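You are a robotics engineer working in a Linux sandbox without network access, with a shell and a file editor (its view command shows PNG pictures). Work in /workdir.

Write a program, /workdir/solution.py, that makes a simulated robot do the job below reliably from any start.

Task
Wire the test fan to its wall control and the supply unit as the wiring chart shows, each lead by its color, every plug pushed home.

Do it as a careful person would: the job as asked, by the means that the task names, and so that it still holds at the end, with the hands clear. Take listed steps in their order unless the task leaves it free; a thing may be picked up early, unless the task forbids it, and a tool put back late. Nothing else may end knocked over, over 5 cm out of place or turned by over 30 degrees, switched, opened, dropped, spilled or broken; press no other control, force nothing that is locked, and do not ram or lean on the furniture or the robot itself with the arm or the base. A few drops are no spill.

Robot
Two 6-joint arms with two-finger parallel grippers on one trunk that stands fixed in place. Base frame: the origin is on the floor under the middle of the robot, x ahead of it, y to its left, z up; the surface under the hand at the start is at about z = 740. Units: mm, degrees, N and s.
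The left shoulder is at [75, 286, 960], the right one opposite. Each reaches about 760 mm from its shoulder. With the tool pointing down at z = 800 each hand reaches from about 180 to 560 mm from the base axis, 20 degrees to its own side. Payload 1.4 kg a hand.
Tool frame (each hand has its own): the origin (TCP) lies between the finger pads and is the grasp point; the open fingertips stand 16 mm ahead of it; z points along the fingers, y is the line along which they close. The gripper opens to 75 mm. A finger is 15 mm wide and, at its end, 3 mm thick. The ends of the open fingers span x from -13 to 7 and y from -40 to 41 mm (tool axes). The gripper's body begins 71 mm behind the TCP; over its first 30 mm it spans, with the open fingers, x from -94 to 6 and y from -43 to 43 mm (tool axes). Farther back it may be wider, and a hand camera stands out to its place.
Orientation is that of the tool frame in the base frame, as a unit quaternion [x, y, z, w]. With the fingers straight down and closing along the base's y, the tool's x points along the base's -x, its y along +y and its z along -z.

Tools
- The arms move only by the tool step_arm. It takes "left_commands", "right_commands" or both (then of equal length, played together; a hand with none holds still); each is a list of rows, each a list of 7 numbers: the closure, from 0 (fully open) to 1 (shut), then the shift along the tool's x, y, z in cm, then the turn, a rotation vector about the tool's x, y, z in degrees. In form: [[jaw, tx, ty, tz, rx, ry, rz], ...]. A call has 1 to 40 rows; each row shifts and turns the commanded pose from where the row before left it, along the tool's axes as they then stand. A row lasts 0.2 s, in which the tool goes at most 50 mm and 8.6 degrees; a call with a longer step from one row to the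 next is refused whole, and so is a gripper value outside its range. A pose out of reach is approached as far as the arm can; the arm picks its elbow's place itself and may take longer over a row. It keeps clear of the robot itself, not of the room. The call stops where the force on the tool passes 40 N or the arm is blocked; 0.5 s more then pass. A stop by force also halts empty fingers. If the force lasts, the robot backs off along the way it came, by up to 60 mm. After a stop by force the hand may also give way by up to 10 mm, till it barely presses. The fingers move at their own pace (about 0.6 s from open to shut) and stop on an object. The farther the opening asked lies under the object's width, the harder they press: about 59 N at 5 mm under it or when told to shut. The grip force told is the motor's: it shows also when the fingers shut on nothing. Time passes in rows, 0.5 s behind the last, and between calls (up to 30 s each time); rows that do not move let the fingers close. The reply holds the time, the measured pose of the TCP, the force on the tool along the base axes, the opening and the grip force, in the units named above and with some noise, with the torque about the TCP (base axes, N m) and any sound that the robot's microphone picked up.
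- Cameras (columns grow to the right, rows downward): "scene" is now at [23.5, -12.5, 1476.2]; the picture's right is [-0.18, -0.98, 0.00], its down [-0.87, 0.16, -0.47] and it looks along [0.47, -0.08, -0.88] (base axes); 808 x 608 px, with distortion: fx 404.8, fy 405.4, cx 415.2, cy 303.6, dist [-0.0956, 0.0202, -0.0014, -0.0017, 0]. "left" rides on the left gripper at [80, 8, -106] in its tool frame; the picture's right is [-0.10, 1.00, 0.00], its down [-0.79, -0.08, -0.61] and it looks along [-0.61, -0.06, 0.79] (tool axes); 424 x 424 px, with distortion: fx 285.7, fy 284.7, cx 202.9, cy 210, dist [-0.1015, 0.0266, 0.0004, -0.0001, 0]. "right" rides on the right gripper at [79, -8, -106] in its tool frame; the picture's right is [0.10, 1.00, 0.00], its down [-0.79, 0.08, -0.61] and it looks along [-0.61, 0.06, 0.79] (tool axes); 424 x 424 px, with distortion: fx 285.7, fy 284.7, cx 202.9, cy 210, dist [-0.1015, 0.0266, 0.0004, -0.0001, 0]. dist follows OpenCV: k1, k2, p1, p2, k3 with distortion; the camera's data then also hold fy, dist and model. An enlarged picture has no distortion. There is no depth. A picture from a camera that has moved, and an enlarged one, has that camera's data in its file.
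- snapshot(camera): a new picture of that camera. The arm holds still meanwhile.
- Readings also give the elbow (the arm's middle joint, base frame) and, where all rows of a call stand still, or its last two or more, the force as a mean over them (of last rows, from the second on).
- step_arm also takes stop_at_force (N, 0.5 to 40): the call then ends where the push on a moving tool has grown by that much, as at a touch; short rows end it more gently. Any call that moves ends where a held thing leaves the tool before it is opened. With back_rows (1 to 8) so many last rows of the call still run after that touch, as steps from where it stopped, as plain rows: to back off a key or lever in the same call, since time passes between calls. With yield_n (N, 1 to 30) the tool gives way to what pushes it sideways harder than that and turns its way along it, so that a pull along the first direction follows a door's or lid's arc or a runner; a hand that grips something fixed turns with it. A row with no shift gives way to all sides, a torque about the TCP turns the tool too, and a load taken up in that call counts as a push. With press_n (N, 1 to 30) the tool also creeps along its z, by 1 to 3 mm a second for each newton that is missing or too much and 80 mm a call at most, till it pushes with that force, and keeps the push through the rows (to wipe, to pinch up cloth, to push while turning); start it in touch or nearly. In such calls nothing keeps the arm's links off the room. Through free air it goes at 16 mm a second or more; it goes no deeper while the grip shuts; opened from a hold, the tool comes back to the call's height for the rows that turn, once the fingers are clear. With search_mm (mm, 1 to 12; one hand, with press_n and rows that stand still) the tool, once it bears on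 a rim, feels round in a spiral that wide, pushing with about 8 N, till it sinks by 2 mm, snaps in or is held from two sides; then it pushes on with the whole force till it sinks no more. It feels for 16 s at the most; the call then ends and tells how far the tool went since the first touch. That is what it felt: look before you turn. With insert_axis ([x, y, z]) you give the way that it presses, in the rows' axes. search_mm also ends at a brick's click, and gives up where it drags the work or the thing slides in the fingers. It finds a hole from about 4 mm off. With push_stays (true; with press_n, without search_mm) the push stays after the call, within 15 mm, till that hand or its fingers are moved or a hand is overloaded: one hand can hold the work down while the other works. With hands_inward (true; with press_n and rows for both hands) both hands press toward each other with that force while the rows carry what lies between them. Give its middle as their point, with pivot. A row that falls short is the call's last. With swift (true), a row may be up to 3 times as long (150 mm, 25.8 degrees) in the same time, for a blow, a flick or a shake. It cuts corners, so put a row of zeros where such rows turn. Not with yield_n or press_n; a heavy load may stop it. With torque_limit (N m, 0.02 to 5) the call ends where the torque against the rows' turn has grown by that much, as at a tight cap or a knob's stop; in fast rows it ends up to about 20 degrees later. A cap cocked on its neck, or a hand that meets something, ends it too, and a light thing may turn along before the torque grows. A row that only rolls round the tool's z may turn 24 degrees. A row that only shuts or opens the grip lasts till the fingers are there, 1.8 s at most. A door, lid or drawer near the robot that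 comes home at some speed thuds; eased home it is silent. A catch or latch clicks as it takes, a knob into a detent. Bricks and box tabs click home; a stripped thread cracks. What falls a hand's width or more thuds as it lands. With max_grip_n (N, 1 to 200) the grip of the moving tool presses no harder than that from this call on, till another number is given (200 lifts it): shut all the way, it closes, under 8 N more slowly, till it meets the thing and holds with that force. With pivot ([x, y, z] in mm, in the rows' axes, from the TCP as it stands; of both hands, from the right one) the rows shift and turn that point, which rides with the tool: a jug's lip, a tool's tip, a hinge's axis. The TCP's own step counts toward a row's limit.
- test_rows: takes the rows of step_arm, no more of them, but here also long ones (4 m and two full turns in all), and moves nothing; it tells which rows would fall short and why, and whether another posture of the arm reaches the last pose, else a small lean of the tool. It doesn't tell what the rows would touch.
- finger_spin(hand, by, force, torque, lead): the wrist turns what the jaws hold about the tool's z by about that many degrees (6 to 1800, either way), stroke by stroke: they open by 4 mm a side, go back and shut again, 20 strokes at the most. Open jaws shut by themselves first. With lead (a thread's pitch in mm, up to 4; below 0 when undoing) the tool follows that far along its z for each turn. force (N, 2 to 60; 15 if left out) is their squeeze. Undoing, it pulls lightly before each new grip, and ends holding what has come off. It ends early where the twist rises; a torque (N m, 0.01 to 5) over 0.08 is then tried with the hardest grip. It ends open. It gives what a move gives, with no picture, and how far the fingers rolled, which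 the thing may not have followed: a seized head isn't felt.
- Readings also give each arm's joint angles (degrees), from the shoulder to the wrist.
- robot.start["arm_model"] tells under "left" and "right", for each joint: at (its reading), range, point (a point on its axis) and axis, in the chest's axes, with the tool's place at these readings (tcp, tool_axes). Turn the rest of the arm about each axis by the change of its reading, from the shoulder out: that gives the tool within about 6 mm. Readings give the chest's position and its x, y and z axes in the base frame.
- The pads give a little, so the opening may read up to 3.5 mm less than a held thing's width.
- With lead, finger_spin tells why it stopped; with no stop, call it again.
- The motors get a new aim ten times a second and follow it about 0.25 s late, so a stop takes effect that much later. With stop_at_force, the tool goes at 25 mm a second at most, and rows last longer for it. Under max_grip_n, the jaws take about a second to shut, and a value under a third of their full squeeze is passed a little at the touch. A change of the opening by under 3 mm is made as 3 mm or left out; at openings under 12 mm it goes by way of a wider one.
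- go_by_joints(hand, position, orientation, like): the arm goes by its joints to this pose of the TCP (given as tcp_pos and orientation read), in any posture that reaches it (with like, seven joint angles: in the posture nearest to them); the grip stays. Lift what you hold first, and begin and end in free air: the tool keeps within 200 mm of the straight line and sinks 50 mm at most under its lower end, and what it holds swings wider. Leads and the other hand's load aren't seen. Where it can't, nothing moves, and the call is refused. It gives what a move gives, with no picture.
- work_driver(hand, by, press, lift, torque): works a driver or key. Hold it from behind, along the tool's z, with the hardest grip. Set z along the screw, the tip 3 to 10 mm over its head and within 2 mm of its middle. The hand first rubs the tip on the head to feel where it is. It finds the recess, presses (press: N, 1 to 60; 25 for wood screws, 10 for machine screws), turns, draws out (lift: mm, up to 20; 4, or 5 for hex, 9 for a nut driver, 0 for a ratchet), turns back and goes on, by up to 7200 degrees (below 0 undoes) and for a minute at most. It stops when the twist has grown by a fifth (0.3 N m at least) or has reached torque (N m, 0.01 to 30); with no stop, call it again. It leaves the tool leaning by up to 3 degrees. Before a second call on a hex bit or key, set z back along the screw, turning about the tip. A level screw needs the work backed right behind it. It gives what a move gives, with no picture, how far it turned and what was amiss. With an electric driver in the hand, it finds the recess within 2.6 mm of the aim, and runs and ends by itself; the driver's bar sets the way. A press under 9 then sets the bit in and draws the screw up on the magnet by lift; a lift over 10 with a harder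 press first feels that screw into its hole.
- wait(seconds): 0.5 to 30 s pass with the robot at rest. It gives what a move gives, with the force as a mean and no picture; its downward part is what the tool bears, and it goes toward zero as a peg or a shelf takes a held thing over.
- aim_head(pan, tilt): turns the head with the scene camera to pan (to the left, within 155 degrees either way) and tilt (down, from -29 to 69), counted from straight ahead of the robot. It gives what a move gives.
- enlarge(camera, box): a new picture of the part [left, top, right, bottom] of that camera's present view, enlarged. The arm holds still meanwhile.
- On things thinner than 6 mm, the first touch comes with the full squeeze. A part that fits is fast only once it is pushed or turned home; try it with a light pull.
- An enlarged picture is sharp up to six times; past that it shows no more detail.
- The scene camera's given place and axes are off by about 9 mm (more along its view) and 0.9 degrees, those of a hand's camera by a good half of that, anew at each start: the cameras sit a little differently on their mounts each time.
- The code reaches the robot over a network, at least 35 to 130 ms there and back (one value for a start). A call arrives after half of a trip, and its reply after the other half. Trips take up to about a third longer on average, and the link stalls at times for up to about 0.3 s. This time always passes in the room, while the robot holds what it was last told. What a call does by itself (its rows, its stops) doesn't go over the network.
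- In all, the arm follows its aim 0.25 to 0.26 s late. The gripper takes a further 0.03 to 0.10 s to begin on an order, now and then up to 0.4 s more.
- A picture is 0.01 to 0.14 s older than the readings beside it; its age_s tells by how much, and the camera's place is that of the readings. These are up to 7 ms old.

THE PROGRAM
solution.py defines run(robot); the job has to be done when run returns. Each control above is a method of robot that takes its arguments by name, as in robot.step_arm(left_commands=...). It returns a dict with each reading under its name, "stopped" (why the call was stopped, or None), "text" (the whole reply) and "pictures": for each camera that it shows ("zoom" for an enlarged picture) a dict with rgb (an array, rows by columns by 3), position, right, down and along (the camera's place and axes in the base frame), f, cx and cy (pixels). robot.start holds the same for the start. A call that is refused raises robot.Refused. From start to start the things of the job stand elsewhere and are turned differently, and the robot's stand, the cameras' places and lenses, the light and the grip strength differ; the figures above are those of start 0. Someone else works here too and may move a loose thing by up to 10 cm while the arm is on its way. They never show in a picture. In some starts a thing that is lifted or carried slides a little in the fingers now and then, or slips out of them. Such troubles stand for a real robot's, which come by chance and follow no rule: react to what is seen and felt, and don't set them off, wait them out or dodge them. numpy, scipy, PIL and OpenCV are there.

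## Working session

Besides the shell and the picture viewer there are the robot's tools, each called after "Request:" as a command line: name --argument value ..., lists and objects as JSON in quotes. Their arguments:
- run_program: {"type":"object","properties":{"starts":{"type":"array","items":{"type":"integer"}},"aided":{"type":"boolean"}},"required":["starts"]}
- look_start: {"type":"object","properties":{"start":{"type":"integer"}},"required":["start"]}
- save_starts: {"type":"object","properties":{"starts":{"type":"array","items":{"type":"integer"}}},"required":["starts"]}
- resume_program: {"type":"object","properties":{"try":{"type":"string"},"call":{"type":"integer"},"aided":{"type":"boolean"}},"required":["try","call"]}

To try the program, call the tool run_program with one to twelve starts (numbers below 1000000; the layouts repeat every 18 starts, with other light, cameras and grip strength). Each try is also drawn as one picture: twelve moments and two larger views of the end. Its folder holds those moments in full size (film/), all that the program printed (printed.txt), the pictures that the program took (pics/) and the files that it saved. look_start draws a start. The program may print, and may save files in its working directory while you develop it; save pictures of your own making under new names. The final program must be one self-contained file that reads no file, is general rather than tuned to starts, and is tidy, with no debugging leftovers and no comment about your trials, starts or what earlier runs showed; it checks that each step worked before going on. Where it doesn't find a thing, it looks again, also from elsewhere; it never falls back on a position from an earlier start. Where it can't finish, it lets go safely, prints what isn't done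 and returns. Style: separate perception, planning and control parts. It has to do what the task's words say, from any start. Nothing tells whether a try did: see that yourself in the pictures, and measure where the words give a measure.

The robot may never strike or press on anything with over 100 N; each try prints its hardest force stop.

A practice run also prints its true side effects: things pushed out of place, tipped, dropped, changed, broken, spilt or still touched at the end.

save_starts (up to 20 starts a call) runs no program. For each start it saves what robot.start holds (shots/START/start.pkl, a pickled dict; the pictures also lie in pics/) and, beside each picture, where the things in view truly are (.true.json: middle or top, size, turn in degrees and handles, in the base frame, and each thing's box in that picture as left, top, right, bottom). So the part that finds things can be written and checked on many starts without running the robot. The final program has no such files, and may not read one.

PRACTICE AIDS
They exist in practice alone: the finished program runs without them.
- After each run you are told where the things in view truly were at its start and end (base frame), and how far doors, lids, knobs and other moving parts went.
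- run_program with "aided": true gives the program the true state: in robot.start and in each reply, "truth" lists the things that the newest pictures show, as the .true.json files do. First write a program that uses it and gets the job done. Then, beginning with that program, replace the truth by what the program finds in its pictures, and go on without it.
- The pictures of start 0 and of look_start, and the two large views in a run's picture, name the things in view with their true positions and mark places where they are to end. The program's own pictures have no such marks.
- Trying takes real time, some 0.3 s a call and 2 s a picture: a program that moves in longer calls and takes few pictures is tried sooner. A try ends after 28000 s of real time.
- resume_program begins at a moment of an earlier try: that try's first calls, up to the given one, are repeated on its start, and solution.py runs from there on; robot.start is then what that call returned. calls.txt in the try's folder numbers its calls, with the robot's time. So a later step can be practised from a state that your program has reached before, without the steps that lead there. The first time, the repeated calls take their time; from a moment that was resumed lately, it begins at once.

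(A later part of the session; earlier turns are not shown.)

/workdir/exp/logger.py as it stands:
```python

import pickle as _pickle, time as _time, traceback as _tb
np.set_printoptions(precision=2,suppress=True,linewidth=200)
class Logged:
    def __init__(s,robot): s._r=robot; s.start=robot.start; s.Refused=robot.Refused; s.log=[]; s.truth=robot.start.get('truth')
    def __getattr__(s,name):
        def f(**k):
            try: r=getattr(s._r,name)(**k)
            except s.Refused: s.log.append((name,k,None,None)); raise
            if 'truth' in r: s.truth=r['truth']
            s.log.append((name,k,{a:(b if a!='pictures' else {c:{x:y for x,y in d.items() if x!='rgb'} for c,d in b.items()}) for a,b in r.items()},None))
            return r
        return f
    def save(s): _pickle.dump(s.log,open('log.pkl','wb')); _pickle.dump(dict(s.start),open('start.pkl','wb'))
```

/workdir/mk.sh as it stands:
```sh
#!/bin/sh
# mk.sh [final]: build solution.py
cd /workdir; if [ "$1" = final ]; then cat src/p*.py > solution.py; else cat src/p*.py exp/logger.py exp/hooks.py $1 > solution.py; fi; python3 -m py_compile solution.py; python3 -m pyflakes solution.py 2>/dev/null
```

```bash
cd /workdir && cat src/p7_control.py src/p8_skills.py
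```

```text
# ======================================================================================
# Control
# ======================================================================================

class Trouble(Exception):
    """A step didn't work out."""


@contextmanager
def reported(occasion):
    """Tell of a trouble and go on."""
    try:
        yield
    except Trouble as trouble:
        print(f"{occasion}: {trouble}.")


class Link:
    """The robot, with its latest readings and a count of the snaps that it has heard."""

    def __init__(self, robot):
        self.robot, self.reading, self.snaps = robot, robot.start, 0

    def call(self, control, **arguments):
        try:
            reply = getattr(self.robot, control)(**arguments)
        except self.robot.Refused as refusal:
            raise Trouble(f"the robot refused {control}: {refusal}") from refusal
        if "left_tcp_pos" in reply:
            self.reading = reply
        self.snaps += "snap" in str(reply.get("heard"))
        return reply

    def picture(self, camera, box=None):
        if box is None:
            return self.call("snapshot", camera=camera)["pictures"][camera]
        return self.call("enlarge", camera=camera, box=box)["pictures"]["zoom"]


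class Arm:
    """One arm with its gripper and camera. Poses are the heel's true ones, in the bench frame."""
    MOST_ROWS = 40
    HELD_BACK = 25.0  # a lag that friction alone doesn't cause

    def __init__(self, link, hand):
        self.link, self.hand = link, hand
        self.kinematics = Kinematics(link.robot.start, hand)
        self.calibration = Calibration(self.kinematics)
        self.command, self.command_known, self.closure = self.reading, True, 0.0
        self.lens = View(link.robot.start["pictures"][hand])
        self.mount, self.mount_known = inverse(self.reading) @ self.lens.given_pose, False
        self.measure_mount(self.lens)

    @property
    def reading(self):
        position, orientation = (self.link.reading[f"{self.hand}_{name}"] for name in ("tcp_pos", "orientation"))
        return pose_of(position, Rotation.from_quat(orientation).as_matrix()) @ shift(HEEL)

    @property
    def pose(self):
        return self.calibration.true_pose(self.reading)

    @property
    def aim(self):
        return self.calibration.true_pose(self.command)

    @property
    def lag(self):
        """How far the command lies beyond the reading, along the bench's axes."""
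        return self.calibration.base[:3, :3] @ (self.command - self.reading)[:3, 3]

    @property
    def opening(self):
        return self.link.reading[f"{self.hand}_width"]

    def measure_mount(self, view):
        """Find where the camera sits on the hand, from a picture that shows the fingers well."""
        view.pose = self.mount
        mount = fit_camera_mount(view, self.opening)
        if mount is not None:
            self.mount, self.mount_known = mount, True

    def look(self, around=None):
        """A new view of the hand camera, enlarged around these points, and its mask of the fingers."""
        self.lens.pose = self.pose @ self.mount
        box = None if around is None else self.lens.box_around(around)
        view = View(self.link.picture(self.hand, box), self.lens.pose)
        return view, beside_fingers(view, self.pose, self.opening)

    def rows(self, commands):
        tcps = [pose @ shift(-HEEL) for pose in [self.command, *commands]]
        steps = [inverse(before) @ after for before, after in zip(tcps, tcps[1:])]
        return {f"{self.hand}_commands": [np.r_[self.closure, step[:3, 3] / 10, turn_of(step)].tolist()
                                          for step in steps]}

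    def reaches(self, poses):
        """Whether the robot itself holds these poses to be in reach, one after the other."""
        picks = np.unique(np.linspace(0, len(poses) - 1, self.MOST_ROWS).round().astype(int))
        commands = [self.calibration.reading_for(poses[k]) for k in picks]
        return "fall short" not in self.link.call("test_rows", **self.rows(commands))["text"]

    def send(self, commands):
        """Play commands, one a row; they are poses as the motors would read them."""
        for first in range(0, len(commands), self.MOST_ROWS):
            part = commands[first:first + self.MOST_ROWS]
            reply = self.link.call("step_arm", **self.rows(part))
            if reply["stopped"] or "out of reach" in reply["text"]:
                self.command, self.command_known = self.reading, False
                raise Trouble(f"the {self.hand} arm didn't get there: {reply['stopped'] or 'out of reach'}")
            self.command = part[-1]

    def move(self, *poses, speed=30.0):
        """Go through the poses in straight lines, at so many millimetres a row."""
        commands = [self.command]
        for pose in poses:
            commands += straight_path(commands[-1], self.calibration.reading_for(pose), speed, 7.0)
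        self.send(commands[1:])

    def move_by(self, way, speed=4.0):
        """Shift the command, so that the lead it has against the joints' friction is kept."""
        goal = shift(way @ self.calibration.base[:3, :3]) @ self.command
        self.send(straight_path(self.command, goal, speed, 7.0))

    def travel(self, room, goal):
        poses, _ = room.route(self.calibration, self.aim, goal)
        self.move(*poses, speed=40)

    def carry(self, room, goal):
        """Take a lead to a pose in short stages; where it comes taut, go one stage back."""
        poses, _ = room.route(self.calibration, self.aim, goal, carrying=True)
        for first in range(0, len(poses), 3):
            slack = self.aim
            self.move(*poses[first:first + 3], speed=22)
            if length(self.lag) > self.HELD_BACK:
                self.move(slack, speed=22)
                raise Trouble("the cord has come taut")

    def park(self, room):
        """Draw the arm back out of the view and out of the other arm's way."""
        self.calibration.passing[:] = 0
        parked = self.calibration.pose_at(PARKED)
        with suppress(Trouble):
            self.travel(room, parked)
        if not self.command_known:
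            command = self.calibration.reading_for(parked)
            tcp = command @ shift(-HEEL)
            reply = self.link.call("go_by_joints", hand=self.hand, position=tcp[:3, 3].tolist(),
                                   orientation=Rotation.from_matrix(tcp[:3, :3]).as_quat().tolist(),
                                   like=np.insert(PARKED, 2, 0).tolist())
            if reply["stopped"]:
                self.command = self.reading
                raise Trouble(f"the {self.hand} arm didn't get back: {reply['stopped']}")
            self.command, self.command_known = command, True

    def settle(self, pose, tolerance):
        """Go to a pose nearby and make up for what the joints' friction holds back."""
        self.move(pose, speed=10)
        for _ in range(3):
            miss = pose[:3, 3] - self.pose[:3, 3]
            if length(miss) > tolerance and length(self.lag + miss) < self.HELD_BACK:
                self.move_by(0.8 * miss)

    def push(self, pose, force, point):
        """Hold a pose while this point of the heel frame pushes with a force."""
        goal = self.kinematics.pushing(self.calibration.reading_for(pose), force @ self.calibration.base[:3, :3], point)
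        self.send(straight_path(self.command, goal, 20, 5, at_least=2))

    def ease_off(self):
        """Take a push back, in two stages, as the arm straightens out."""
        for share in (0.7, 1.0):
            path = straight_path(self.command, self.reading, 20, 5, at_least=2)
            self.send(path[:int(np.ceil(share * len(path)))])

    def set_opening(self, opening):
        """The opening to take up in the next move."""
        self.closure = 1 - opening / FULL_OPENING

    def open_to(self, opening):
        self.set_opening(opening)
        self.send([self.command] * 2)


PLUG_WIDTHS, THINNEST_HOLD = (8.5, 12.3), 0.4  # what the gripper reads on a plug alone, and at least on a cord
SEEN_WELL, SEEN_ROUGHLY = (0.4, 0.1, 0.1, 0.3, 0.3, 0.3), (0.5, 0.5, 0.5, 0.3, 1.0, 0.3)
AT_PLUG, AT_CORD = (4, 4, 1, 1e3, 1e3, 1e3), (12, 12, 1.5, 1e3, 1e3, 1e3)
STRADDLED, GRIPPED = (10, 3.5, 2.5, 5, 2.5), (8, 0.5, 2.5, 6, 1.5)  # how far a plug may be off its place in the hand


def take_bearings(arm, plugs, reach):
    """Learn from the sockets in view, beside these plugs, where the hand truly is; tells whether they showed."""
    view, free = arm.look()
    correction = find_sockets(view, free * view.beside(map(plug_solid, plugs)), reach)
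    if correction is not None:
        arm.calibration.learn(arm.reading, correction @ arm.pose, SEEN_ROUGHLY)
    return correction is not None


def touch_down(arm, height):
    """Lower the hand from about this height over the bench till its fingertips rest on it."""
    arm.move_by(-Z * (height + arm.lag[2] + 3))
    for _ in range(9):
        before = arm.pose[2, 3]
        arm.move_by(-Z * 2.5)
        if arm.lag[2] < -6 and before - arm.pose[2, 3] < 1.0:
            return
    raise Trouble("the fingertips don't meet the bench")


def learn_place(arm, heel, spread):
    """Take in that the hand has got to the place of this planned pose, unless the lead has been moved since."""
    if length((arm.pose - heel)[:3, 3] * (1, 1, 2)) < 16:
        arm.calibration.learn(arm.reading, pose_of(heel[:3, 3], arm.pose[:3, :3]), spread)


def look_in_hand(arm):
    """A close view, in the heel frame, of what is between the fingers, and its mask of them."""
    view, _ = arm.look(box_corners(body_middle(arm.pose @ inverse(PLUG_GRASP)), (24, 15, 15)))
    view.pose = arm.mount
    return view, beside_fingers(view, np.eye(4), arm.opening, 0.2)


def plug_in_hand(looks, spread):
    plug = fit_plug_in_hand(looks, inverse(PLUG_GRASP), spread)
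    if plug is None:
        raise Trouble("no plug shows between the fingers")
    return plug


def off_grasp(plug):
    """How far a plug in the heel frame lies ahead of, left of and above its place in the grasp."""
    return moved(PLUG_GRASP @ plug, PLUG_PIVOT) - PLUG_PIVOT


def take_plug(arm, colour, mapped, sure):
    """From over a lying plug, take it in the grasp for plugging in; if the map is sure, even unseen.

    The hand's camera looks along the plug, so in that direction the map counts unless it is far off.
    Gives how the plug lay between the open fingers, in the heel frame.
    """
    plug = mapped
    for height, reach, swing, far_off in ((55, 34, 24, 13), (24, 16, 8, 25)):
        arm.move(shift(Z * height) @ plug @ PLUG_GRASP, speed=20)
        seen = sight_plug(*arm.look(box_corners(body_middle(plug), (reach + 25, reach + 25, 15))), colour, plug, reach, swing)
        if seen is not None:
            along = (plug - seen)[:3, 3] @ seen[:3, 0]
            plug = seen @ shift(X * along * (abs(along) < far_off))
        elif plug is mapped and not sure:
            raise Trouble(f"the {colour} plug isn't where it was seen")
    goal = plug @ PLUG_GRASP
    for tolerance in (2.5, 3.0, 4.0, 5.0):
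        arm.settle(shift(Z * 7) @ goal, 1.5)
        touch_down(arm, 7)
        straddled = plug_in_hand([look_in_hand(arm)], STRADDLED)
        ahead, left, above = off_grasp(straddled)
        if abs(ahead) < tolerance and above > -2.8:
            break
        goal = pose_of(arm.pose[:3, 3] + plug[:3, :3] @ (0.8 * ahead, left, min(above, 0)), goal[:3, :3])
        arm.move_by(Z * 14, speed=7)
        if above < -2.8:  # a fingertip stands on a cord
            arm.set_opening(RELEASE_OPENING)
    else:
        raise Trouble(f"the fingers don't get down beside the {colour} plug")
    arm.open_to(0)
    if not PLUG_WIDTHS[0] < arm.opening < PLUG_WIDTHS[1]:
        raise Trouble(f"the fingers didn't close on the {colour} plug alone")
    learn_place(arm, mapped @ PLUG_GRASP, AT_PLUG)
    return straddled


def take_lead(arm, colour, heel, leads, sure):
    """From over a lead, take it as planned; gives the shift between the plan and what the hand found."""
    found = np.eye(4)
    for height, reach, needed in ((55, 30, not sure), (18, 10, False)):
        arm.move(shift(Z * height) @ found @ heel, speed=20)
        view, free = arm.look(box_corners((found @ heel)[:3, 3], (2 * reach + 20, 2 * reach + 20, 10)))
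        view.pose = inverse(found) @ view.pose
        way = sight_leads(view, free, leads, colour, heel[:3, 3], reach)
        if way is not None:
            found = found @ shift(way)
        elif needed:
            raise Trouble(f"the {colour} lead isn't where it was seen")
    arm.settle(shift(Z * 12) @ found @ heel, 1.5)
    touch_down(arm, 7)
    arm.open_to(0)
    if arm.opening < THINNEST_HOLD:
        raise Trouble(f"the fingers missed the {colour} lead")
    learn_place(arm, heel, AT_CORD)
    return shift((arm.pose - heel)[:3, 3])


def lay_down(arm, room, heel):
    """Carry what the hand holds to this pose on the bench, or as far as it goes; don't press on cords that lie there."""
    with reported("While carrying a lead"):
        arm.carry(room, HOVER @ heel)
    low = shift(Z * (heel[2, 3] + 5 - arm.aim[2, 3])) @ arm.aim
    if room.clearance(arm.calibration, low, CORD_OPENING) > -2:
        arm.move(shift(Z * 9) @ low, speed=14)
        arm.settle(low, 2.0)


class Insertion:
    """Putting the plug in an arm's hand into a socket, watched by that hand's camera.

    Places, ways and forces are given in the frame of the plug's seat.
    """
    AIMS = ((0, 0), (0, 2.2), (0, -2.2), (2.2, 0), (-2.2, 0), (0, 4), (0, -4))
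    FEELING_FORCE, FIRM, SURELY_IN = 4.5, 22.0, 6.0
    PUSHES = (9, 12, 15, 18, 20, 22, 24, 26, 28, 30, 32, 32, 32, 32)

    def __init__(self, arm, socket, roll, other_plugs, plug=inverse(PLUG_GRASP)):
        self.arm, self.socket, self.seat, self.other_plugs = arm, socket, seat(socket, roll), other_plugs
        self.plug, self.as_taken, self.snaps, self.stalled_at = plug, plug, arm.link.snaps, -np.inf

    @property
    def snapped(self):
        return self.arm.link.snaps > self.snaps

    def on_axis(self, x):
        """Where a point of the plug's axis is."""
        return moved(inverse(self.seat) @ self.arm.pose @ self.plug, X * x)

    @property
    def tip(self):
        return self.on_axis(PIN_LENGTH)

    @property
    def sight(self):
        """The way from the camera to the pin's tip, for a millimetre into the socket."""
        way = moved(inverse(self.plug), self.arm.mount[:3, 3]) - X * PIN_LENGTH
        return way / way[0]

    @property
    def spot(self):
        """The place on the unit's face that the pin's tip covers in the camera's view."""
        return self.tip - self.sight * self.tip[0]

    def pose_with_tip(self, tip):
        return self.seat @ shift(tip - X * PIN_LENGTH) @ inverse(self.plug)

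    def push(self, tip, force):
        self.arm.push(self.pose_with_tip(tip), self.seat[:3, :3] @ force, moved(self.plug, X * PIN_LENGTH))

    def watch(self):
        """Correct the hand's pose by the rings around the socket."""
        arm, sockets = self.arm, sockets_around(self.socket)
        if arm.opening < PLUG_WIDTHS[0]:
            raise Trouble("the plug slipped out of the fingers")
        view, free = arm.look(np.concatenate([box_corners(centre, (1, 15, 15)) for centre in SOCKETS[sockets]]))
        free *= view.beside(map(plug_solid, [arm.pose @ self.plug, *self.other_plugs]))
        correction = track_sockets(view, free, sockets)
        if correction is not None:
            arm.calibration.learn(arm.reading, correction @ arm.pose, SEEN_WELL, lasting=False)

    def line_up(self):
        """Bring the plug before the socket. Two looks against different backgrounds tell how it sits in the hand.

        A shadow's edge may pass for the plug's rim, so where they differ on its pitch, the pitch as taken decides.
        """
        looks = [look_in_hand(self.arm)]
        self.plug = plug_in_hand(looks, GRIPPED)
        self.arm.move(self.pose_with_tip(-19 * self.sight), self.pose_with_tip(-14 * self.sight), speed=8)
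        fits = self.plug, plug_in_hand([*looks, look_in_hand(self.arm)], GRIPPED)
        first, second = (abs(turn_of(inverse(self.as_taken) @ fit)[1]) for fit in fits)
        self.plug = fits[0 if first + 1 < second else 1]

    def take_hold(self, gap):
        """Grip the plug that stands out of the socket by this gap."""
        plug = self.seat @ shift(-X * gap)
        self.arm.settle(plug @ PLUG_GRASP @ OFF_PLUG, 1.5)
        take_bearings(self.arm, [plug, *self.other_plugs], 8)
        self.arm.settle(plug @ PLUG_GRASP, 1.0)
        self.arm.open_to(0)
        self.watch()
        self.plug = inverse(self.arm.pose) @ plug

    def approach(self):
        """Bring the pin to the socket along the camera's line of sight, where its distance doesn't matter.

        If it stalls no deeper than in an attempt that failed, it stands on the unit's face.
        """
        depths = [-np.inf] * 2
        for _ in range(24):
            self.watch()
            depths.append(self.tip[0])
            if self.tip[0] > 14 or (self.tip[0] > -8 and self.arm.lag[0] > 5 and depths[-1] - depths[-3] < 1.5):
                deepest = 4.5 if self.arm.pose[0, 3] > self.stalled_at + 2.5 else 0
                self.plug = self.plug @ shift(self.sight * (np.clip(self.tip[0], -1, deepest) - self.tip[0]))
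                self.stalled_at = self.arm.pose[0, 3]
                return
            advance = 3.5 if self.tip[0] < -8 else 2.2 if length(self.spot) < 1.5 else 0.7
            self.arm.move_by(self.seat[:3, :3] @ (advance * self.sight - 0.7 * self.spot))
        raise Trouble("the pin doesn't reach the socket")

    def feel_for_hole(self):
        """Steer the pin over the ring under a light push, till it sinks or is held from the sides."""
        touched, aims, sideways = self.tip[0], [np.r_[0, aim] for aim in self.AIMS], 0.6
        for _ in range(24):
            before, way = self.spot, aims[0] - self.spot
            if self.tip[0] > 3 and length(way) < 2:
                return
            self.push(self.tip + way, X * self.FEELING_FORCE + sideways * unit(way))
            self.watch()
            if self.tip[0] > min(self.SURELY_IN, touched + 4.5) or sideways > 3.5:
                return
            if (aims[0] - self.spot) @ unit(way) < 0.5:
                aims, sideways = aims[1:], max(0.6, sideways - 0.6)
            elif (self.spot - before) @ unit(way) < 0.5:
                sideways += 0.6
            if not aims:
                break
        raise Trouble("the pin doesn't find the hole")

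    def press_home(self):
        """Push harder and harder, steering the plug's rear into line, till it snaps in; then seat it firmly."""
        steering = np.zeros(3)
        for force in self.PUSHES:
            self.push(X * (self.tip[0] + 4), X * force + steering)
            if self.snapped:
                return self.push(X * (self.tip[0] + 4), X * np.clip(self.FIRM, force + 2, force + 5) + steering)
            self.watch()
            if force >= self.FIRM and self.tip[0] > PIN_LENGTH - 0.3:
                return
            if force >= 15 and self.tip[0] < 4.5 + over(length(self.tip[1:]), 2):
                raise Trouble("the pin isn't in the hole")
            astray = self.on_axis(PLUG_GRASP[0, 3]) * (0, 1, 1)
            steering = np.clip(steering - 0.6 * over(length(astray), 0.7) * unit(astray), -5, 5)
        raise Trouble("the plug doesn't snap in")

    def pull_out(self):
        """Pull harder and harder till the socket lets the plug go; tells whether it did."""
        for force in (self.FEELING_FORCE, *self.PUSHES[:5]):
            if self.tip[0] > -5:
                self.push(X * (self.tip[0] - 4), -X * force)
        self.arm.ease_off()
        return self.tip[0] < 0

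    def attempt(self, *steps):
        """Go through these steps and ease off; tells whether the socket now holds the plug against a light pull."""
        with reported(f"At socket {self.socket + 1}"):
            for step in steps:
                step()
        self.arm.ease_off()
        if self.snapped:
            return True
        self.watch()
        depth = self.tip[0]
        if not self.SURELY_IN + 2 < depth < PIN_LENGTH + 3:
            self.arm.move_by(-X * 20)
            self.arm.ease_off()
        return self.tip[0] > depth - 8
```

```bash
cd /workdir; ./mk.sh final; wc -l solution.py; grep -n "truth\|open(\|import" solution.py; cp -r src src_028; ls; ls shots | head -30
```

```text
2081 solution.py
9:from collections import Counter
10:from contextlib import contextmanager, suppress
11:from dataclasses import dataclass
12:from itertools import product
14:import cv2
15:import numpy as np
16:from scipy import ndimage
17:from scipy.spatial import cKDTree
18:from scipy.spatial.transform import Rotation
__pycache__
act.sh
dev.py
dev2.py
ed.py
exp
mk.sh
mkr.sh
pics
pv.py
rp.py
runs
shots
sm.py
smm.sh
solution.py
sq.py
src
src_024
src_028
start0
surv
sv.py
tools.py
0
1
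10
11
12
13
14
15
16
17
2
3
4
5
6
7
8
9
```

View /workdir/start0/pics/000_scene.png

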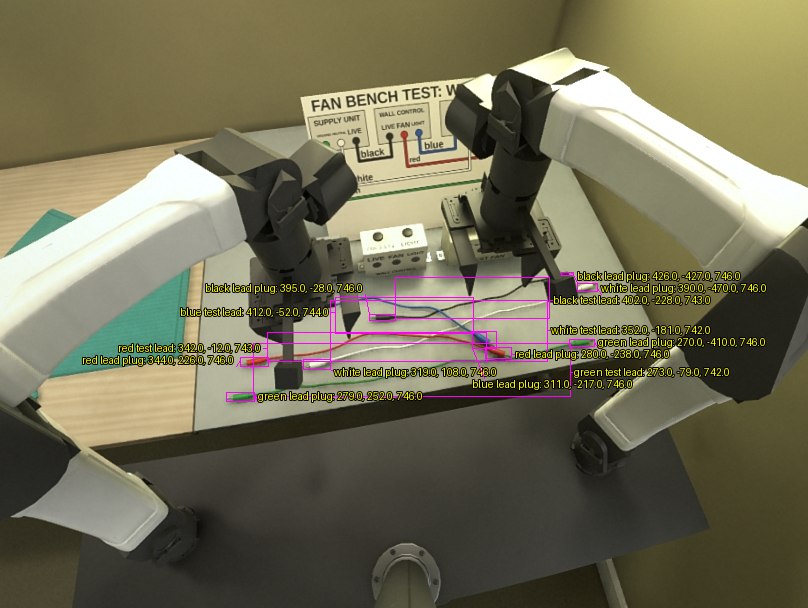

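Request:
run_program --starts '[203,204,205,206,207,208,209,210,211,212,213,214]' --aided false

```text
start 203: the program ran to its end; ended at 1043 s after 918 calls; force stops 2, the hardest at 40 N; side effects: none; picture: runs/028_start203/film.png
truly, at the start (base frame, mm): green test lead middle [413.0, 7.0, 742.0]; green lead plug middle [399.0, 334.0, 746.0], turned -179.0 degrees; green lead plug middle [438.0, -321.0, 746.0], turned -177.0 degrees; white test lead middle [367.0, 9.0, 742.0]; white lead plug middle [364.0, 300.0, 746.0], turned -160.0 degrees; white lead plug middle [371.0, -282.0, 746.0], turned -177.0 degrees; red test lead middle [422.0, 73.0, 746.0]; red lead plug middle [464.0, 311.0, 746.0], turned -7.0 degrees; red lead plug middle [393.0, -166.0, 746.0], turned 178.0 degrees; black test lead middle [473.0, -99.0, 743.0]; black lead plug middle [398.0, 87.0, 746.0], turned 78.0 degrees; black lead plug middle [530.0, -292.0, 746.0], turned 11.0 degrees; blue test lead middle [510.0, 118.0, 743.0]; blue lead plug middle [496.0, 319.0, 746.0], turned -169.0 degrees; blue lead plug middle [523.0, -82.0, 746.0], turned -2.0 degrees
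truly, at the end (base frame, mm): green test lead middle [414.0, 1.0, 756.0]; green lead plug middle [533.0, 235.0, 785.0], turned 91.0 degrees; green lead plug middle [533.0, -234.0, 785.0], turned 89.0 degrees; white test lead middle [407.0, 22.0, 760.0]; white lead plug middle [533.0, 195.0, 785.0], turned 90.0 degrees; white lead plug middle [533.0, -155.0, 785.0], turned 89.0 degrees; red test lead middle [421.0, -68.0, 762.0]; red lead plug middle [533.0, 25.0, 785.0], turned 89.0 degrees; red lead plug middle [533.0, -195.0, 785.0], turned 90.0 degrees; black test lead middle [427.0, 103.0, 767.0]; black lead plug middle [533.0, 155.0, 785.0], turned 90.0 degrees; black lead plug middle [533.0, 65.0, 785.0], turned 90.0 degrees; blue test lead middle [426.0, -69.0, 764.0]; blue lead plug middle [533.0, -15.0, 785.0], turned 92.0 degrees; blue lead plug middle [533.0, -115.0, 785.0], turned -89.0 degrees
At socket 6: the right arm didn't get there: stopped in row 2 (right hand): the force on the tool passed its limit at 40 N (the readings are from after the stop); the commanded pose is now the measured one.
At socket 5: the left arm didn't get there: stopped in row 2 (left hand): the force on the tool passed its limit at 40 N (the readings are from after the stop); the commanded pose is now the measured one.
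All ten plugs are home.

start 204: the program ran to its end; ended at 1215 s after 1127 calls; force stops 1, the hardest at 40 N; side effects: none; picture: runs/028_start204/film.png
truly, at the start (base frame, mm): green test lead middle [328.0, -42.0, 742.0]; green lead plug middle [283.0, 286.0, 746.0], turned -170.0 degrees; green lead plug middle [373.0, -369.0, 746.0], turned -169.0 degrees; white test lead middle [420.0, 37.0, 743.0]; white lead plug middle [389.0, 321.0, 746.0], turned 1.0 degrees; white lead plug middle [476.0, -246.0, 746.0], turned -179.0 degrees; red test lead middle [382.0, 18.0, 744.0]; red lead plug middle [354.0, 250.0, 746.0], turned -1.0 degrees; red lead plug middle [484.0, -193.0, 747.0], turned -174.0 degrees; black test lead middle [449.0, -25.0, 743.0]; black lead plug middle [479.0, 171.0, 746.0], turned -3.0 degrees; black lead plug middle [415.0, -221.0, 746.0], turned -7.0 degrees; blue test lead middle [433.0, 183.0, 745.0]; blue lead plug middle [471.0, 379.0, 746.0], turned 174.0 degrees; blue lead plug middle [352.0, 1.0, 746.0], turned -26.0 degrees
truly, at the end (base frame, mm): green test lead middle [360.0, 47.0, 758.0]; green lead plug middle [483.0, 285.0, 785.0], turned 91.0 degrees; green lead plug middle [483.0, -185.0, 785.0], turned 89.0 degrees; white test lead middle [382.0, 51.0, 758.0]; white lead plug middle [483.0, 245.0, 785.0], turned 90.0 degrees; white lead plug middle [483.0, -105.0, 785.0], turned 90.0 degrees; red test lead middle [380.0, -31.0, 763.0]; red lead plug middle [483.0, 75.0, 785.0], turned 90.0 degrees; red lead plug middle [483.0, -145.0, 785.0], turned 92.0 degrees; black test lead middle [410.0, 108.0, 766.0]; black lead plug middle [483.0, 205.0, 785.0], turned -89.0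 degrees; black lead plug middle [483.0, 115.0, 785.0], turned 90.0 degrees; blue test lead middle [394.0, 21.0, 770.0]; blue lead plug middle [483.0, 35.0, 785.0], turned 94.0 degrees; blue lead plug middle [483.0, -65.0, 785.0], turned 90.0 degrees
With the red lead: the fingers missed the red lead.
At socket 9: the left arm didn't get there: stopped in row 2 (left hand): the force on the tool passed its limit at 40 N (the readings are from after the stop); the commanded pose is now the measured one.
All ten plugs are home.

start 205: the program ran to its end; ended at 818 s after 776 calls; force stops 0; side effects: none; picture: runs/028_start205/film.png
truly, at the start (base frame, mm): green test lead middle [335.0, -99.0, 742.0]; green lead plug middle [272.0, 224.0, 746.0], turned -167.0 degrees; green lead plug middle [406.0, -420.0, 746.0], turned -164.0 degrees; white test lead middle [359.0, -73.0, 743.0]; white lead plug middle [386.0, 214.0, 746.0], turned 173.0 degrees; white lead plug middle [311.0, -357.0, 746.0], turned -10.0 degrees; red test lead middle [333.0, 2.0, 744.0]; red lead plug middle [306.0, 239.0, 746.0], turned 15.0 degrees; red lead plug middle [353.0, -234.0, 746.0], turned -180.0 degrees; black test lead middle [402.0, -124.0, 746.0]; black lead plug middle [443.0, 70.0, 746.0], turned 175.0 degrees; black lead plug middle [308.0, -299.0, 746.0], turned -34.0 degrees; blue test lead middle [433.0, -99.0, 745.0]; blue lead plug middle [413.0, 100.0, 746.0], turned 4.0 degrees; blue lead plug middle [458.0, -299.0, 746.0], turned -172.0 degrees
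truly, at the end (base frame, mm): green test lead middle [368.0, -67.0, 759.0]; green lead plug middle [483.0, 185.0, 785.0], turned -90.0 degrees; green lead plug middle [483.0, -284.0, 785.0], turned 88.0 degrees; white test lead middle [369.0, -46.0, 756.0]; white lead plug middle [483.0, 145.0, 785.0], turned -93.0 degrees; white lead plug middle [483.0, -205.0, 785.0], turned -89.0 degrees; red test lead middle [370.0, -133.0, 763.0]; red lead plug middle [483.0, -25.0, 785.0], turned 91.0 degrees; red lead plug middle [483.0, -245.0, 785.0], turned -89.0 degrees; black test lead middle [393.0, 90.0, 768.0]; black lead plug middle [483.0, 15.0, 785.0], turned -90.0 degrees; black lead plug middle [483.0, 105.0, 785.0], turned -90.0 degrees; blue test lead middle [377.0, -117.0, 766.0]; blue lead plug middle [483.0, -65.0, 785.0], turned 91.0 degrees; blue lead plug middle [483.0, -165.0, 785.0], turned -89.0 degrees
All ten plugs are home.

start 206: the program ran to its end; ended at 954 s after 857 calls; force stops 1, the hardest at 40 N; side effects: none; picture: runs/028_start206/film.png
truly, at the start (base frame, mm): green test lead middle [273.0, 60.0, 742.0]; green lead plug middle [269.0, 391.0, 746.0], turned -178.0 degrees; green lead plug middle [276.0, -271.0, 746.0], turned -176.0 degrees; white test lead middle [401.0, -35.0, 743.0]; white lead plug middle [389.0, 253.0, 746.0], turned 180.0 degrees; white lead plug middle [416.0, -322.0, 746.0], turned 8.0 degrees; red test lead middle [329.0, 80.0, 743.0]; red lead plug middle [309.0, 320.0, 746.0], turned -2.0 degrees; red lead plug middle [350.0, -160.0, 746.0], turned -161.0 degrees; black test lead middle [371.0, -74.0, 743.0]; black lead plug middle [363.0, 127.0, 746.0], turned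 -4.0 degrees; black lead plug middle [379.0, -275.0, 746.0], turned -4.0 degrees; blue test lead middle [435.0, -52.0, 744.0]; blue lead plug middle [477.0, 141.0, 746.0], turned 158.0 degrees; blue lead plug middle [436.0, -251.0, 746.0], turned 2.0 degrees
truly, at the end (base frame, mm): green test lead middle [358.0, -1.0, 760.0]; green lead plug middle [483.0, 235.0, 785.0], turned 91.0 degrees; green lead plug middle [483.0, -235.0, 785.0], turned 89.0 degrees; white test lead middle [366.0, 8.0, 757.0]; white lead plug middle [483.0, 195.0, 785.0], turned -92.0 degrees; white lead plug middle [483.0, -155.0, 785.0], turned -90.0 degrees; red test lead middle [371.0, -68.0, 763.0]; red lead plug middle [483.0, 25.0, 785.0], turned -91.0 degrees; red lead plug middle [483.0, -195.0, 785.0], turned -90.0 degrees; black test lead middle [380.0, 120.0, 765.0]; black lead plug middle [483.0, 65.0, 785.0], turned -113.0 degrees; black lead plug middle [483.0, 155.0, 785.0], turned 89.0 degrees; blue test lead middle [381.0, -68.0, 761.0]; blue lead plug middle [483.0, -15.0, 785.0], turned -91.0 degrees; blue lead plug middle [483.0, -115.0, 785.0], turned -89.0 degrees
At socket 10: the left arm didn't get there: stopped in row 2 (left hand): the force on the tool passed its limit at 40 N (the readings are from after the stop); the commanded pose is now the measured one.
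All ten plugs are home.

start 207: the program ran to its end; ended at 1154 s after 984 calls; force stops 0; side effects: none; picture: runs/028_start207/film.png
truly, at the start (base frame, mm): green test lead middle [371.0, -153.0, 743.0]; green lead plug middle [438.0, 160.0, 746.0], turned 7.0 degrees; green lead plug middle [330.0, -475.0, 746.0], turned -179.0 degrees; white test lead middle [389.0, -99.0, 742.0]; white lead plug middle [371.0, 190.0, 746.0], turned -163.0 degrees; white lead plug middle [409.0, -388.0, 746.0], turned -174.0 degrees; red test lead middle [511.0, 16.0, 743.0]; red lead plug middle [475.0, 254.0, 746.0], turned 6.0 degrees; red lead plug middle [536.0, -224.0, 746.0], turned -173.0 degrees; black test lead middle [494.0, -220.0, 743.0]; black lead plug middle [449.0, -24.0, 746.0], turned -163.0 degrees; black lead plug middle [539.0, -416.0, 746.0], turned 9.0 degrees; blue test lead middle [487.0, -154.0, 746.0]; blue lead plug middle [384.0, 8.0, 747.0], turned -139.0 degrees; blue lead plug middle [513.0, -347.0, 746.0], turned 6.0 degrees
truly, at the end (base frame, mm): green test lead middle [409.0, -103.0, 757.0]; green lead plug middle [533.0, 135.0, 785.0], turned 92.0 degrees; green lead plug middle [533.0, -335.0, 785.0], turned 89.0 degrees; white test lead middle [409.0, -76.0, 759.0]; white lead plug middle [533.0, 95.0, 785.0], turned -91.0 degrees; white lead plug middle [533.0, -255.0, 785.0], turned -89.0 degrees; red test lead middle [424.0, -166.0, 760.0]; red lead plug middle [533.0, -75.0, 785.0], turned -162.0 degrees; red lead plug middle [533.0, -295.0, 785.0], turned -89.0 degrees; black test lead middle [431.0, -8.0, 763.0]; black lead plug middle [533.0, 55.0, 785.0], turned -92.0 degrees; black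 lead plug middle [533.0, -35.0, 785.0], turned -89.0 degrees; blue test lead middle [440.0, -141.0, 765.0]; blue lead plug middle [533.0, -115.0, 785.0], turned 93.0 degrees; blue lead plug middle [533.0, -215.0, 785.0], turned 88.0 degrees
All ten plugs are home.

start 208: the program ran to its end; ended at 968 s after 915 calls; force stops 3, the hardest at 40 N; side effects: none; picture: runs/028_start208/film.png
truly, at the start (base frame, mm): green test lead middle [355.0, 46.0, 742.0]; green lead plug middle [382.0, 376.0, 746.0], turned 177.0 degrees; green lead plug middle [328.0, -284.0, 746.0], turned -177.0 degrees; white test lead middle [404.0, -109.0, 743.0]; white lead plug middle [351.0, 175.0, 746.0], turned -180.0 degrees; white lead plug middle [452.0, -394.0, 746.0], turned 3.0 degrees; red test lead middle [432.0, 9.0, 743.0]; red lead plug middle [439.0, 248.0, 746.0], turned -12.0 degrees; red lead plug middle [385.0, -223.0, 746.0], turned 159.0 degrees; black test lead middle [497.0, -72.0, 743.0]; black lead plug middle [515.0, 128.0, 746.0], turned -10.0 degrees; black lead plug middle [480.0, -272.0, 746.0], turned -10.0 degrees; blue test lead middle [490.0, 96.0, 743.0]; blue lead plug middle [521.0, 295.0, 746.0], turned 179.0 degrees; blue lead plug middle [457.0, -102.0, 746.0], turned -16.0 degrees
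truly, at the end (base frame, mm): green test lead middle [408.0, -5.0, 757.0]; green lead plug middle [533.0, 235.0, 785.0], turned 91.0 degrees; green lead plug middle [533.0, -235.0, 785.0], turned 87.0 degrees; white test lead middle [418.0, -5.0, 761.0]; white lead plug middle [533.0, 195.0, 785.0], turned -90.0 degrees; white lead plug middle [533.0, -155.0, 785.0], turned -89.0 degrees; red test lead middle [419.0, -72.0, 760.0]; red lead plug middle [533.0, 25.0, 785.0], turned 92.0 degrees; red lead plug middle [533.0, -195.0, 785.0], turned -90.0 degrees; black test lead middle [433.0, 88.0, 762.0]; black lead plug middle [533.0, 155.0, 785.0], turned 90.0 degrees; black lead plug middle [533.0, 65.0, 785.0], turned 90.0 degrees; blue test lead middle [426.0, -57.0, 764.0]; blue lead plug middle [533.0, -15.0, 785.0], turned -93.0 degrees; blue lead plug middle [533.0, -115.0, 785.0], turned -87.0 degrees
At socket 9: the left arm didn't get there: stopped in row 2 (left hand): the force on the tool passed its limit at 40 N (the readings are from after the stop); the commanded pose is now the measured one.
With the red lead: the fingers don't get down beside the red plug.
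At socket 5: the right arm didn't get there: stopped in row 2 (right hand): the force on the tool passed its limit at 40 N (the readings are from after the stop); the commanded pose is now the measured one.
At socket 10: the left arm didn't get there: stopped in row 2 (left hand): the force on the tool passed its limit at 40 N (the readings are from after the stop); the commanded pose is now the measured one.
All ten plugs are home.

start 209: the program ran to its end; ended at 977 s after 900 calls; force stops 3, the hardest at 40 N; side effects: none; picture: runs/028_start209/film.png
truly, at the start (base frame, mm): green test lead middle [425.0, 55.0, 743.0]; green lead plug middle [429.0, 382.0, 746.0], turned -3.0 degrees; green lead plug middle [415.0, -270.0, 746.0], turned 172.0 degrees; white test lead middle [362.0, 37.0, 742.0]; white lead plug middle [359.0, 328.0, 746.0], turned -158.0 degrees; white lead plug middle [366.0, -254.0, 746.0], turned -177.0 degrees; red test lead middle [424.0, 56.0, 743.0]; red lead plug middle [444.0, 293.0, 746.0], turned -6.0 degrees; red lead plug middle [399.0, -180.0, 746.0], turned 0.0 degrees; black test lead middle [486.0, -7.0, 745.0]; black lead plug middle [453.0, 192.0, 746.0], turned 10.0 degrees; black lead plug middle [518.0, -204.0, 746.0], turned -170.0 degrees; blue test lead middle [502.0, 0.0, 745.0]; blue lead plug middle [490.0, 198.0, 746.0], turned 13.0 degrees
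truly, at the end (base frame, mm): green test lead middle [415.0, 62.0, 757.0]; green lead plug middle [533.0, 285.0, 785.0], turned 90.0 degrees; green lead plug middle [533.0, -184.0, 785.0], turned 88.0 degrees; white test lead middle [408.0, 67.0, 759.0]; white lead plug middle [533.0, 245.0, 785.0], turned 90.0 degrees; white lead plug middle [533.0, -105.0, 785.0], turned -90.0 degrees; red test lead middle [424.0, -19.0, 762.0]; red lead plug middle [533.0, 75.0, 785.0], turned -91.0 degrees; red lead plug middle [533.0, -145.0, 785.0], turned -89.0 degrees; black test lead middle [439.0, 125.0, 766.0]; black lead plug middle [533.0, 205.0, 785.0], turned 91.0 degrees; black lead plug middle [533.0, 115.0, 785.0], turned 90.0 degrees; blue test lead middle [432.0, -2.0, 770.0]; blue lead plug middle [533.0, 35.0, 785.0], turned 90.0 degrees; blue lead plug middle [533.0, -65.0, 785.0], turned 90.0 degrees
At socket 4: the right arm didn't get there: stopped in row 2 (right hand): the force on the tool passed its limit at 40 N (the readings are from after the stop); the commanded pose is now the measured one.
At socket 9: the left arm didn't get there: stopped in row 3 (left hand): the force on the tool passed its limit at 40 N (the readings are from after the stop); the commanded pose is now the measured one.
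At socket 10: the left arm didn't get there: stopped in row 2 (left hand): the force on the tool passed its limit at 40 N (the readings are from after the stop); the commanded pose is now the measured one.
All ten plugs are home.

start 210: the program ran to its end; ended at 897 s after 858 calls; force stops 2, the hardest at 40 N; side effects: none; picture: runs/028_start210/film.png
truly, at the start (base frame, mm): green test lead middle [278.0, -57.0, 742.0]; green lead plug middle [283.0, 274.0, 746.0], turned -179.0 degrees; green lead plug middle [273.0, -388.0, 746.0], turned -178.0 degrees; white test lead middle [312.0, 57.0, 742.0]; white lead plug middle [331.0, 347.0, 746.0], turned -165.0 degrees; white lead plug middle [293.0, -234.0, 746.0], turned 179.0 degrees; red test lead middle [381.0, 102.0, 743.0]; red lead plug middle [411.0, 341.0, 746.0], turned -11.0 degrees; red lead plug middle [352.0, -138.0, 746.0], turned 179.0 degrees; black test lead middle [472.0, 54.0, 743.0]; black lead plug middle [478.0, 255.0, 746.0], turned -7.0 degrees; black lead plug middle [466.0, -147.0, 746.0], turned -7.0 degrees; blue test lead middle [428.0, -27.0, 743.0]; blue lead plug middle [412.0, 174.0, 746.0], turned -168.0 degrees; blue lead plug middle [443.0, -227.0, 746.0], turned -1.0 degrees; wiring chart middle [692.0, -16.0, 873.0], turned -80.0 degrees
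truly, at the end (base frame, mm): green test lead middle [358.0, 4.0, 759.0]; green lead plug middle [483.0, 235.0, 785.0], turned -90.0 degrees; green lead plug middle [483.0, -235.0, 785.0], turned 90.0 degrees; white test lead middle [358.0, 18.0, 760.0]; white lead plug middle [483.0, 195.0, 785.0], turned 91.0 degrees; white lead plug middle [483.0, -155.0, 785.0], turned 90.0 degrees; red test lead middle [367.0, -78.0, 761.0]; red lead plug middle [483.0, 25.0, 785.0], turned -91.0 degrees; red lead plug middle [483.0, -195.0, 785.0], turned -91.0 degrees; black test lead middle [380.0, 102.0, 763.0]; black lead plug middle [483.0, 155.0, 785.0], turned -91.0 degrees; black lead plug middle [483.0, 65.0, 785.0], turned 89.0 degrees; blue test lead middle [378.0, -73.0, 764.0]; blue lead plug middle [483.0, -15.0, 785.0], turned 107.0 degrees; blue lead plug middle [483.0, -115.0, 785.0], turned 3.0 degrees
At socket 9: the left arm didn't get there: stopped in row 2 (left hand): the force on the tool passed its limit at 40 N (the readings are from after the stop); the commanded pose is now the measured one.
At socket 8: the left arm didn't get there: stopped in row 2 (left hand): the force on the tool passed its limit at 40 N (the readings are from after the stop); the commanded pose is now the measured one.
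All ten plugs are home.

start 211: the program ran to its end; ended at 853 s after 854 calls; force stops 0; side effects: none; picture: runs/028_start211/film.png
truly, at the start (base frame, mm): green test lead middle [258.0, 56.0, 742.0]; green lead plug middle [258.0, 387.0, 746.0], turned -179.0 degrees; green lead plug middle [258.0, -275.0, 746.0], turned -168.0 degrees; white test lead middle [332.0, 98.0, 744.0]; white lead plug middle [332.0, 380.0, 746.0], turned -8.0 degrees; white lead plug middle [468.0, -111.0, 747.0], turned -119.0 degrees; red test lead middle [372.0, 197.0, 743.0]; red lead plug middle [395.0, 437.0, 746.0], turned -6.0 degrees; red lead plug middle [355.0, -43.0, 746.0], turned 180.0 degrees; black test lead middle [369.0, -17.0, 743.0]; black lead plug middle [388.0, 184.0, 746.0], turned -14.0 degrees; black lead plug middle [348.0, -217.0, 746.0], turned -23.0 degrees; blue test lead middle [451.0, 61.0, 743.0]; blue lead plug middle [463.0, 262.0, 746.0], turned 178.0 degrees; blue lead plug middle [440.0, -139.0, 746.0], turned -2.0 degrees
truly, at the end (base frame, mm): green test lead middle [359.0, 45.0, 759.0]; green lead plug middle [483.0, 285.0, 785.0], turned 91.0 degrees; green lead plug middle [483.0, -185.0, 785.0], turned -90.0 degrees; white test lead middle [368.0, 84.0, 760.0]; white lead plug middle [483.0, 245.0, 785.0], turned 90.0 degrees; white lead plug middle [483.0, -104.0, 785.0], turned 88.0 degrees; red test lead middle [372.0, -15.0, 762.0]; red lead plug middle [483.0, 75.0, 785.0], turned -91.0 degrees; red lead plug middle [483.0, -145.0, 785.0], turned -89.0 degrees; black test lead middle [391.0, 123.0, 764.0]; black lead plug middle [483.0, 205.0, 785.0], turned 92.0 degrees; black lead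 plug middle [483.0, 115.0, 785.0], turned 90.0 degrees; blue test lead middle [380.0, -19.0, 766.0]; blue lead plug middle [483.0, 35.0, 785.0], turned 91.0 degrees; blue lead plug middle [483.0, -65.0, 785.0], turned 90.0 degrees
All ten plugs are home.

start 212: the program ran to its end; ended at 1973 s after 1730 calls; force stops 3, the hardest at 40 N; side effects: none; picture: runs/028_start212/film.png
truly, at the start (base frame, mm): green test lead middle [332.0, 56.0, 742.0]; green lead plug middle [326.0, 387.0, 746.0], turned -173.0 degrees; green lead plug middle [341.0, -275.0, 746.0], turned 177.0 degrees; white test lead middle [359.0, 39.0, 744.0]; white lead plug middle [424.0, 321.0, 746.0], turned 175.0 degrees; white lead plug middle [299.0, -242.0, 746.0], turned -1.0 degrees; red test lead middle [300.0, 79.0, 743.0]; red lead plug middle [295.0, 319.0, 746.0], turned -81.0 degrees; red lead plug middle [291.0, -162.0, 746.0], turned -164.0 degrees; black test lead middle [398.0, 3.0, 743.0]; black lead plug middle [350.0, 197.0, 746.0], turned 6.0 degrees; black lead plug middle [430.0, -195.0, 746.0], turned 3.0 degrees; blue test lead middle [395.0, 14.0, 744.0]; blue lead plug middle [427.0, 212.0, 746.0], turned 177.0 degrees; blue lead plug middle [352.0, -182.0, 746.0], turned -8.0 degrees; wiring chart middle [638.0, 44.0, 873.0], turned -94.0 degrees
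truly, at the end (base frame, mm): green test lead middle [313.0, 50.0, 755.0]; green lead plug middle [433.0, 285.0, 785.0], turned 90.0 degrees; green lead plug middle [433.0, -185.0, 785.0], turned 89.0 degrees; white test lead middle [347.0, 102.0, 761.0]; white lead plug middle [433.0, 245.0, 785.0], turned -87.0 degrees; white lead plug middle [433.0, -105.0, 785.0], turned 90.0 degrees; red test lead middle [349.0, 16.0, 775.0]; red lead plug middle [433.0, 75.0, 785.0], turned 92.0 degrees; red lead plug middle [433.0, -145.0, 785.0], turned -82.0 degrees; black test lead middle [332.0, 136.0, 765.0]; black lead plug middle [433.0, 205.0, 785.0], turned 90.0 degrees; black lead plug middle [433.0, 115.0, 785.0], turned -84.0 degrees; blue test lead middle [337.0, -30.0, 803.0]; blue lead plug middle [432.0, 35.0, 785.0], turned 93.0 degrees; blue lead plug middle [433.0, -65.0, 785.0], turned 89.0 degrees
At socket 4: the right arm didn't get there: stopped in row 2 (right hand): the force on the tool passed its limit at 40 N (the readings are from after the stop); the commanded pose is now the measured one.
With the black lead: the fingers don't get down beside the black plug.
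While carrying a lead: the cord has come taut.
With the white lead: the fingers missed the white lead.
At socket 8: the left arm didn't get there: stopped in row 2 (left hand): the force on the tool passed its limit at 40 N (the readings are from after the stop); the commanded pose is now the measured one.
At socket 8: the left arm didn't get there: stopped in row 2 (left hand): the force on the tool passed its limit at 40 N (the readings are from after the stop); the commanded pose is now the measured one.
With the white lead: the fingers missed the white lead.
With the white lead: the fingers missed the white lead.
With the white lead: the fingers missed the white lead.
With the white lead: the fingers don't get down beside the white plug.
With the white lead: the cord has come taut.
While carrying a lead: the cord has come taut.
With the white lead: the cord has come taut.
All ten plugs are home.

start 213: the program ran to its end; ended at 1067 s after 961 calls; force stops 1, the hardest at 40 N; side effects: none; picture: runs/028_start213/film.png
truly, at the start (base frame, mm): green test lead middle [338.0, -42.0, 742.0]; green lead plug middle [400.0, 282.0, 746.0], turned 170.0 degrees; green lead plug middle [274.0, -366.0, 746.0], turned 176.0 degrees; white test lead middle [308.0, 6.0, 743.0]; white lead plug middle [353.0, 290.0, 746.0], turned 178.0 degrees; white lead plug middle [326.0, -270.0, 746.0], turned 40.0 degrees; red test lead middle [418.0, -37.0, 745.0]; red lead plug middle [333.0, 184.0, 747.0], turned -149.0 degrees; red lead plug middle [461.0, -274.0, 746.0], turned 10.0 degrees; black test lead middle [393.0, -92.0, 743.0]; black lead plug middle [374.0, 108.0, 746.0], turned 4.0 degrees; black lead plug middle [415.0, -292.0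, 746.0], turned -174.0 degrees; blue test lead middle [477.0, 104.0, 743.0]; blue lead plug middle [508.0, 302.0, 746.0], turned -163.0 degrees; blue lead plug middle [453.0, -96.0, 746.0], turned -128.0 degrees
truly, at the end (base frame, mm): green test lead middle [363.0, -53.0, 755.0]; green lead plug middle [483.0, 185.0, 785.0], turned 91.0 degrees; green lead plug middle [483.0, -284.0, 785.0], turned 88.0 degrees; white test lead middle [358.0, -30.0, 761.0]; white lead plug middle [483.0, 145.0, 785.0], turned -93.0 degrees; white lead plug middle [483.0, -205.0, 785.0], turned -90.0 degrees; red test lead middle [367.0, -140.0, 762.0]; red lead plug middle [483.0, -25.0, 785.0], turned 91.0 degrees; red lead plug middle [483.0, -245.0, 785.0], turned -89.0 degrees; black test lead middle [391.0, 94.0, 767.0]; black lead plug middle [483.0, 15.0, 785.0], turned -92.0 degrees; black lead plug middle [483.0, 105.0, 785.0], turned 87.0 degrees; blue test lead middle [376.0, -119.0, 764.0]; blue lead plug middle [483.0, -65.0, 785.0], turned 91.0 degrees; blue lead plug middle [483.0, -165.0, 785.0], turned -89.0 degrees
At socket 8: the left arm didn't get there: stopped in row 2 (left hand): the force on the tool passed its limit at 40 N (the readings are from after the stop); the commanded pose is now the measured one.
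All ten plugs are home.

start 214: the program ran to its end; ended at 1047 s after 969 calls; force stops 3, the hardest at 40 N; side effects: none; picture: runs/028_start214/film.png
truly, at the start (base frame, mm): green test lead middle [355.0, 8.0, 742.0]; green lead plug middle [310.0, 336.0, 746.0], turned -170.0 degrees; green lead plug middle [400.0, -320.0, 746.0], turned -169.0 degrees; white test lead middle [396.0, -45.0, 742.0]; white lead plug middle [355.0, 243.0, 746.0], turned -151.0 degrees; white lead plug middle [438.0, -333.0, 746.0], turned -169.0 degrees; red test lead middle [446.0, -21.0, 743.0]; red lead plug middle [400.0, 215.0, 746.0], turned 6.0 degrees; red lead plug middle [493.0, -257.0, 746.0], turned -158.0 degrees; black test lead middle [495.0, -87.0, 743.0]; black lead plug middle [433.0, 104.0, 746.0], turned 10.0 degrees; black lead plug middle [555.0, -279.0, 746.0], turned 15.0 degrees; blue test lead middle [499.0, 161.0, 743.0]; blue lead plug middle [480.0, 360.0, 746.0], turned -156.0 degrees; blue lead plug middle [574.0, -16.0, 749.0], turned -66.0 degrees
truly, at the end (base frame, mm): green test lead middle [408.0, 43.0, 759.0]; green lead plug middle [533.0, 285.0, 785.0], turned 91.0 degrees; green lead plug middle [533.0, -185.0, 785.0], turned 89.0 degrees; white test lead middle [413.0, 51.0, 761.0]; white lead plug middle [533.0, 245.0, 785.0], turned 92.0 degrees; white lead plug middle [533.0, -105.0, 785.0], turned -89.0 degrees; red test lead middle [418.0, -19.0, 763.0]; red lead plug middle [533.0, 75.0, 785.0], turned -91.0 degrees; red lead plug middle [533.0, -145.0, 785.0], turned -90.0 degrees; black test lead middle [428.0, 148.0, 764.0]; black lead plug middle [533.0, 205.0, 785.0], turned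 90.0 degrees; black lead plug middle [533.0, 115.0, 785.0], turned 87.0 degrees; blue test lead middle [426.0, -16.0, 765.0]; blue lead plug middle [533.0, 35.0, 785.0], turned 91.0 degrees; blue lead plug middle [533.0, -65.0, 785.0], turned -89.0 degrees
With the red lead: the fingers don't get down beside the red plug.
At socket 8: the right arm didn't get there: stopped in row 2 (right hand): the force on the tool passed its limit at 40 N (the readings are from after the stop); the commanded pose is now the measured one.
At socket 2: the left arm didn't get there: stopped in row 2 (left hand): the force on the tool passed its limit at 40 N (the readings are from after the stop); the commanded pose is now the measured one.
At socket 10: the right arm didn't get there: stopped in row 2 (right hand): the force on the tool passed its limit at 40 N (the readings are from after the stop); the commanded pose is now the measured one.
All ten plugs are home.
```

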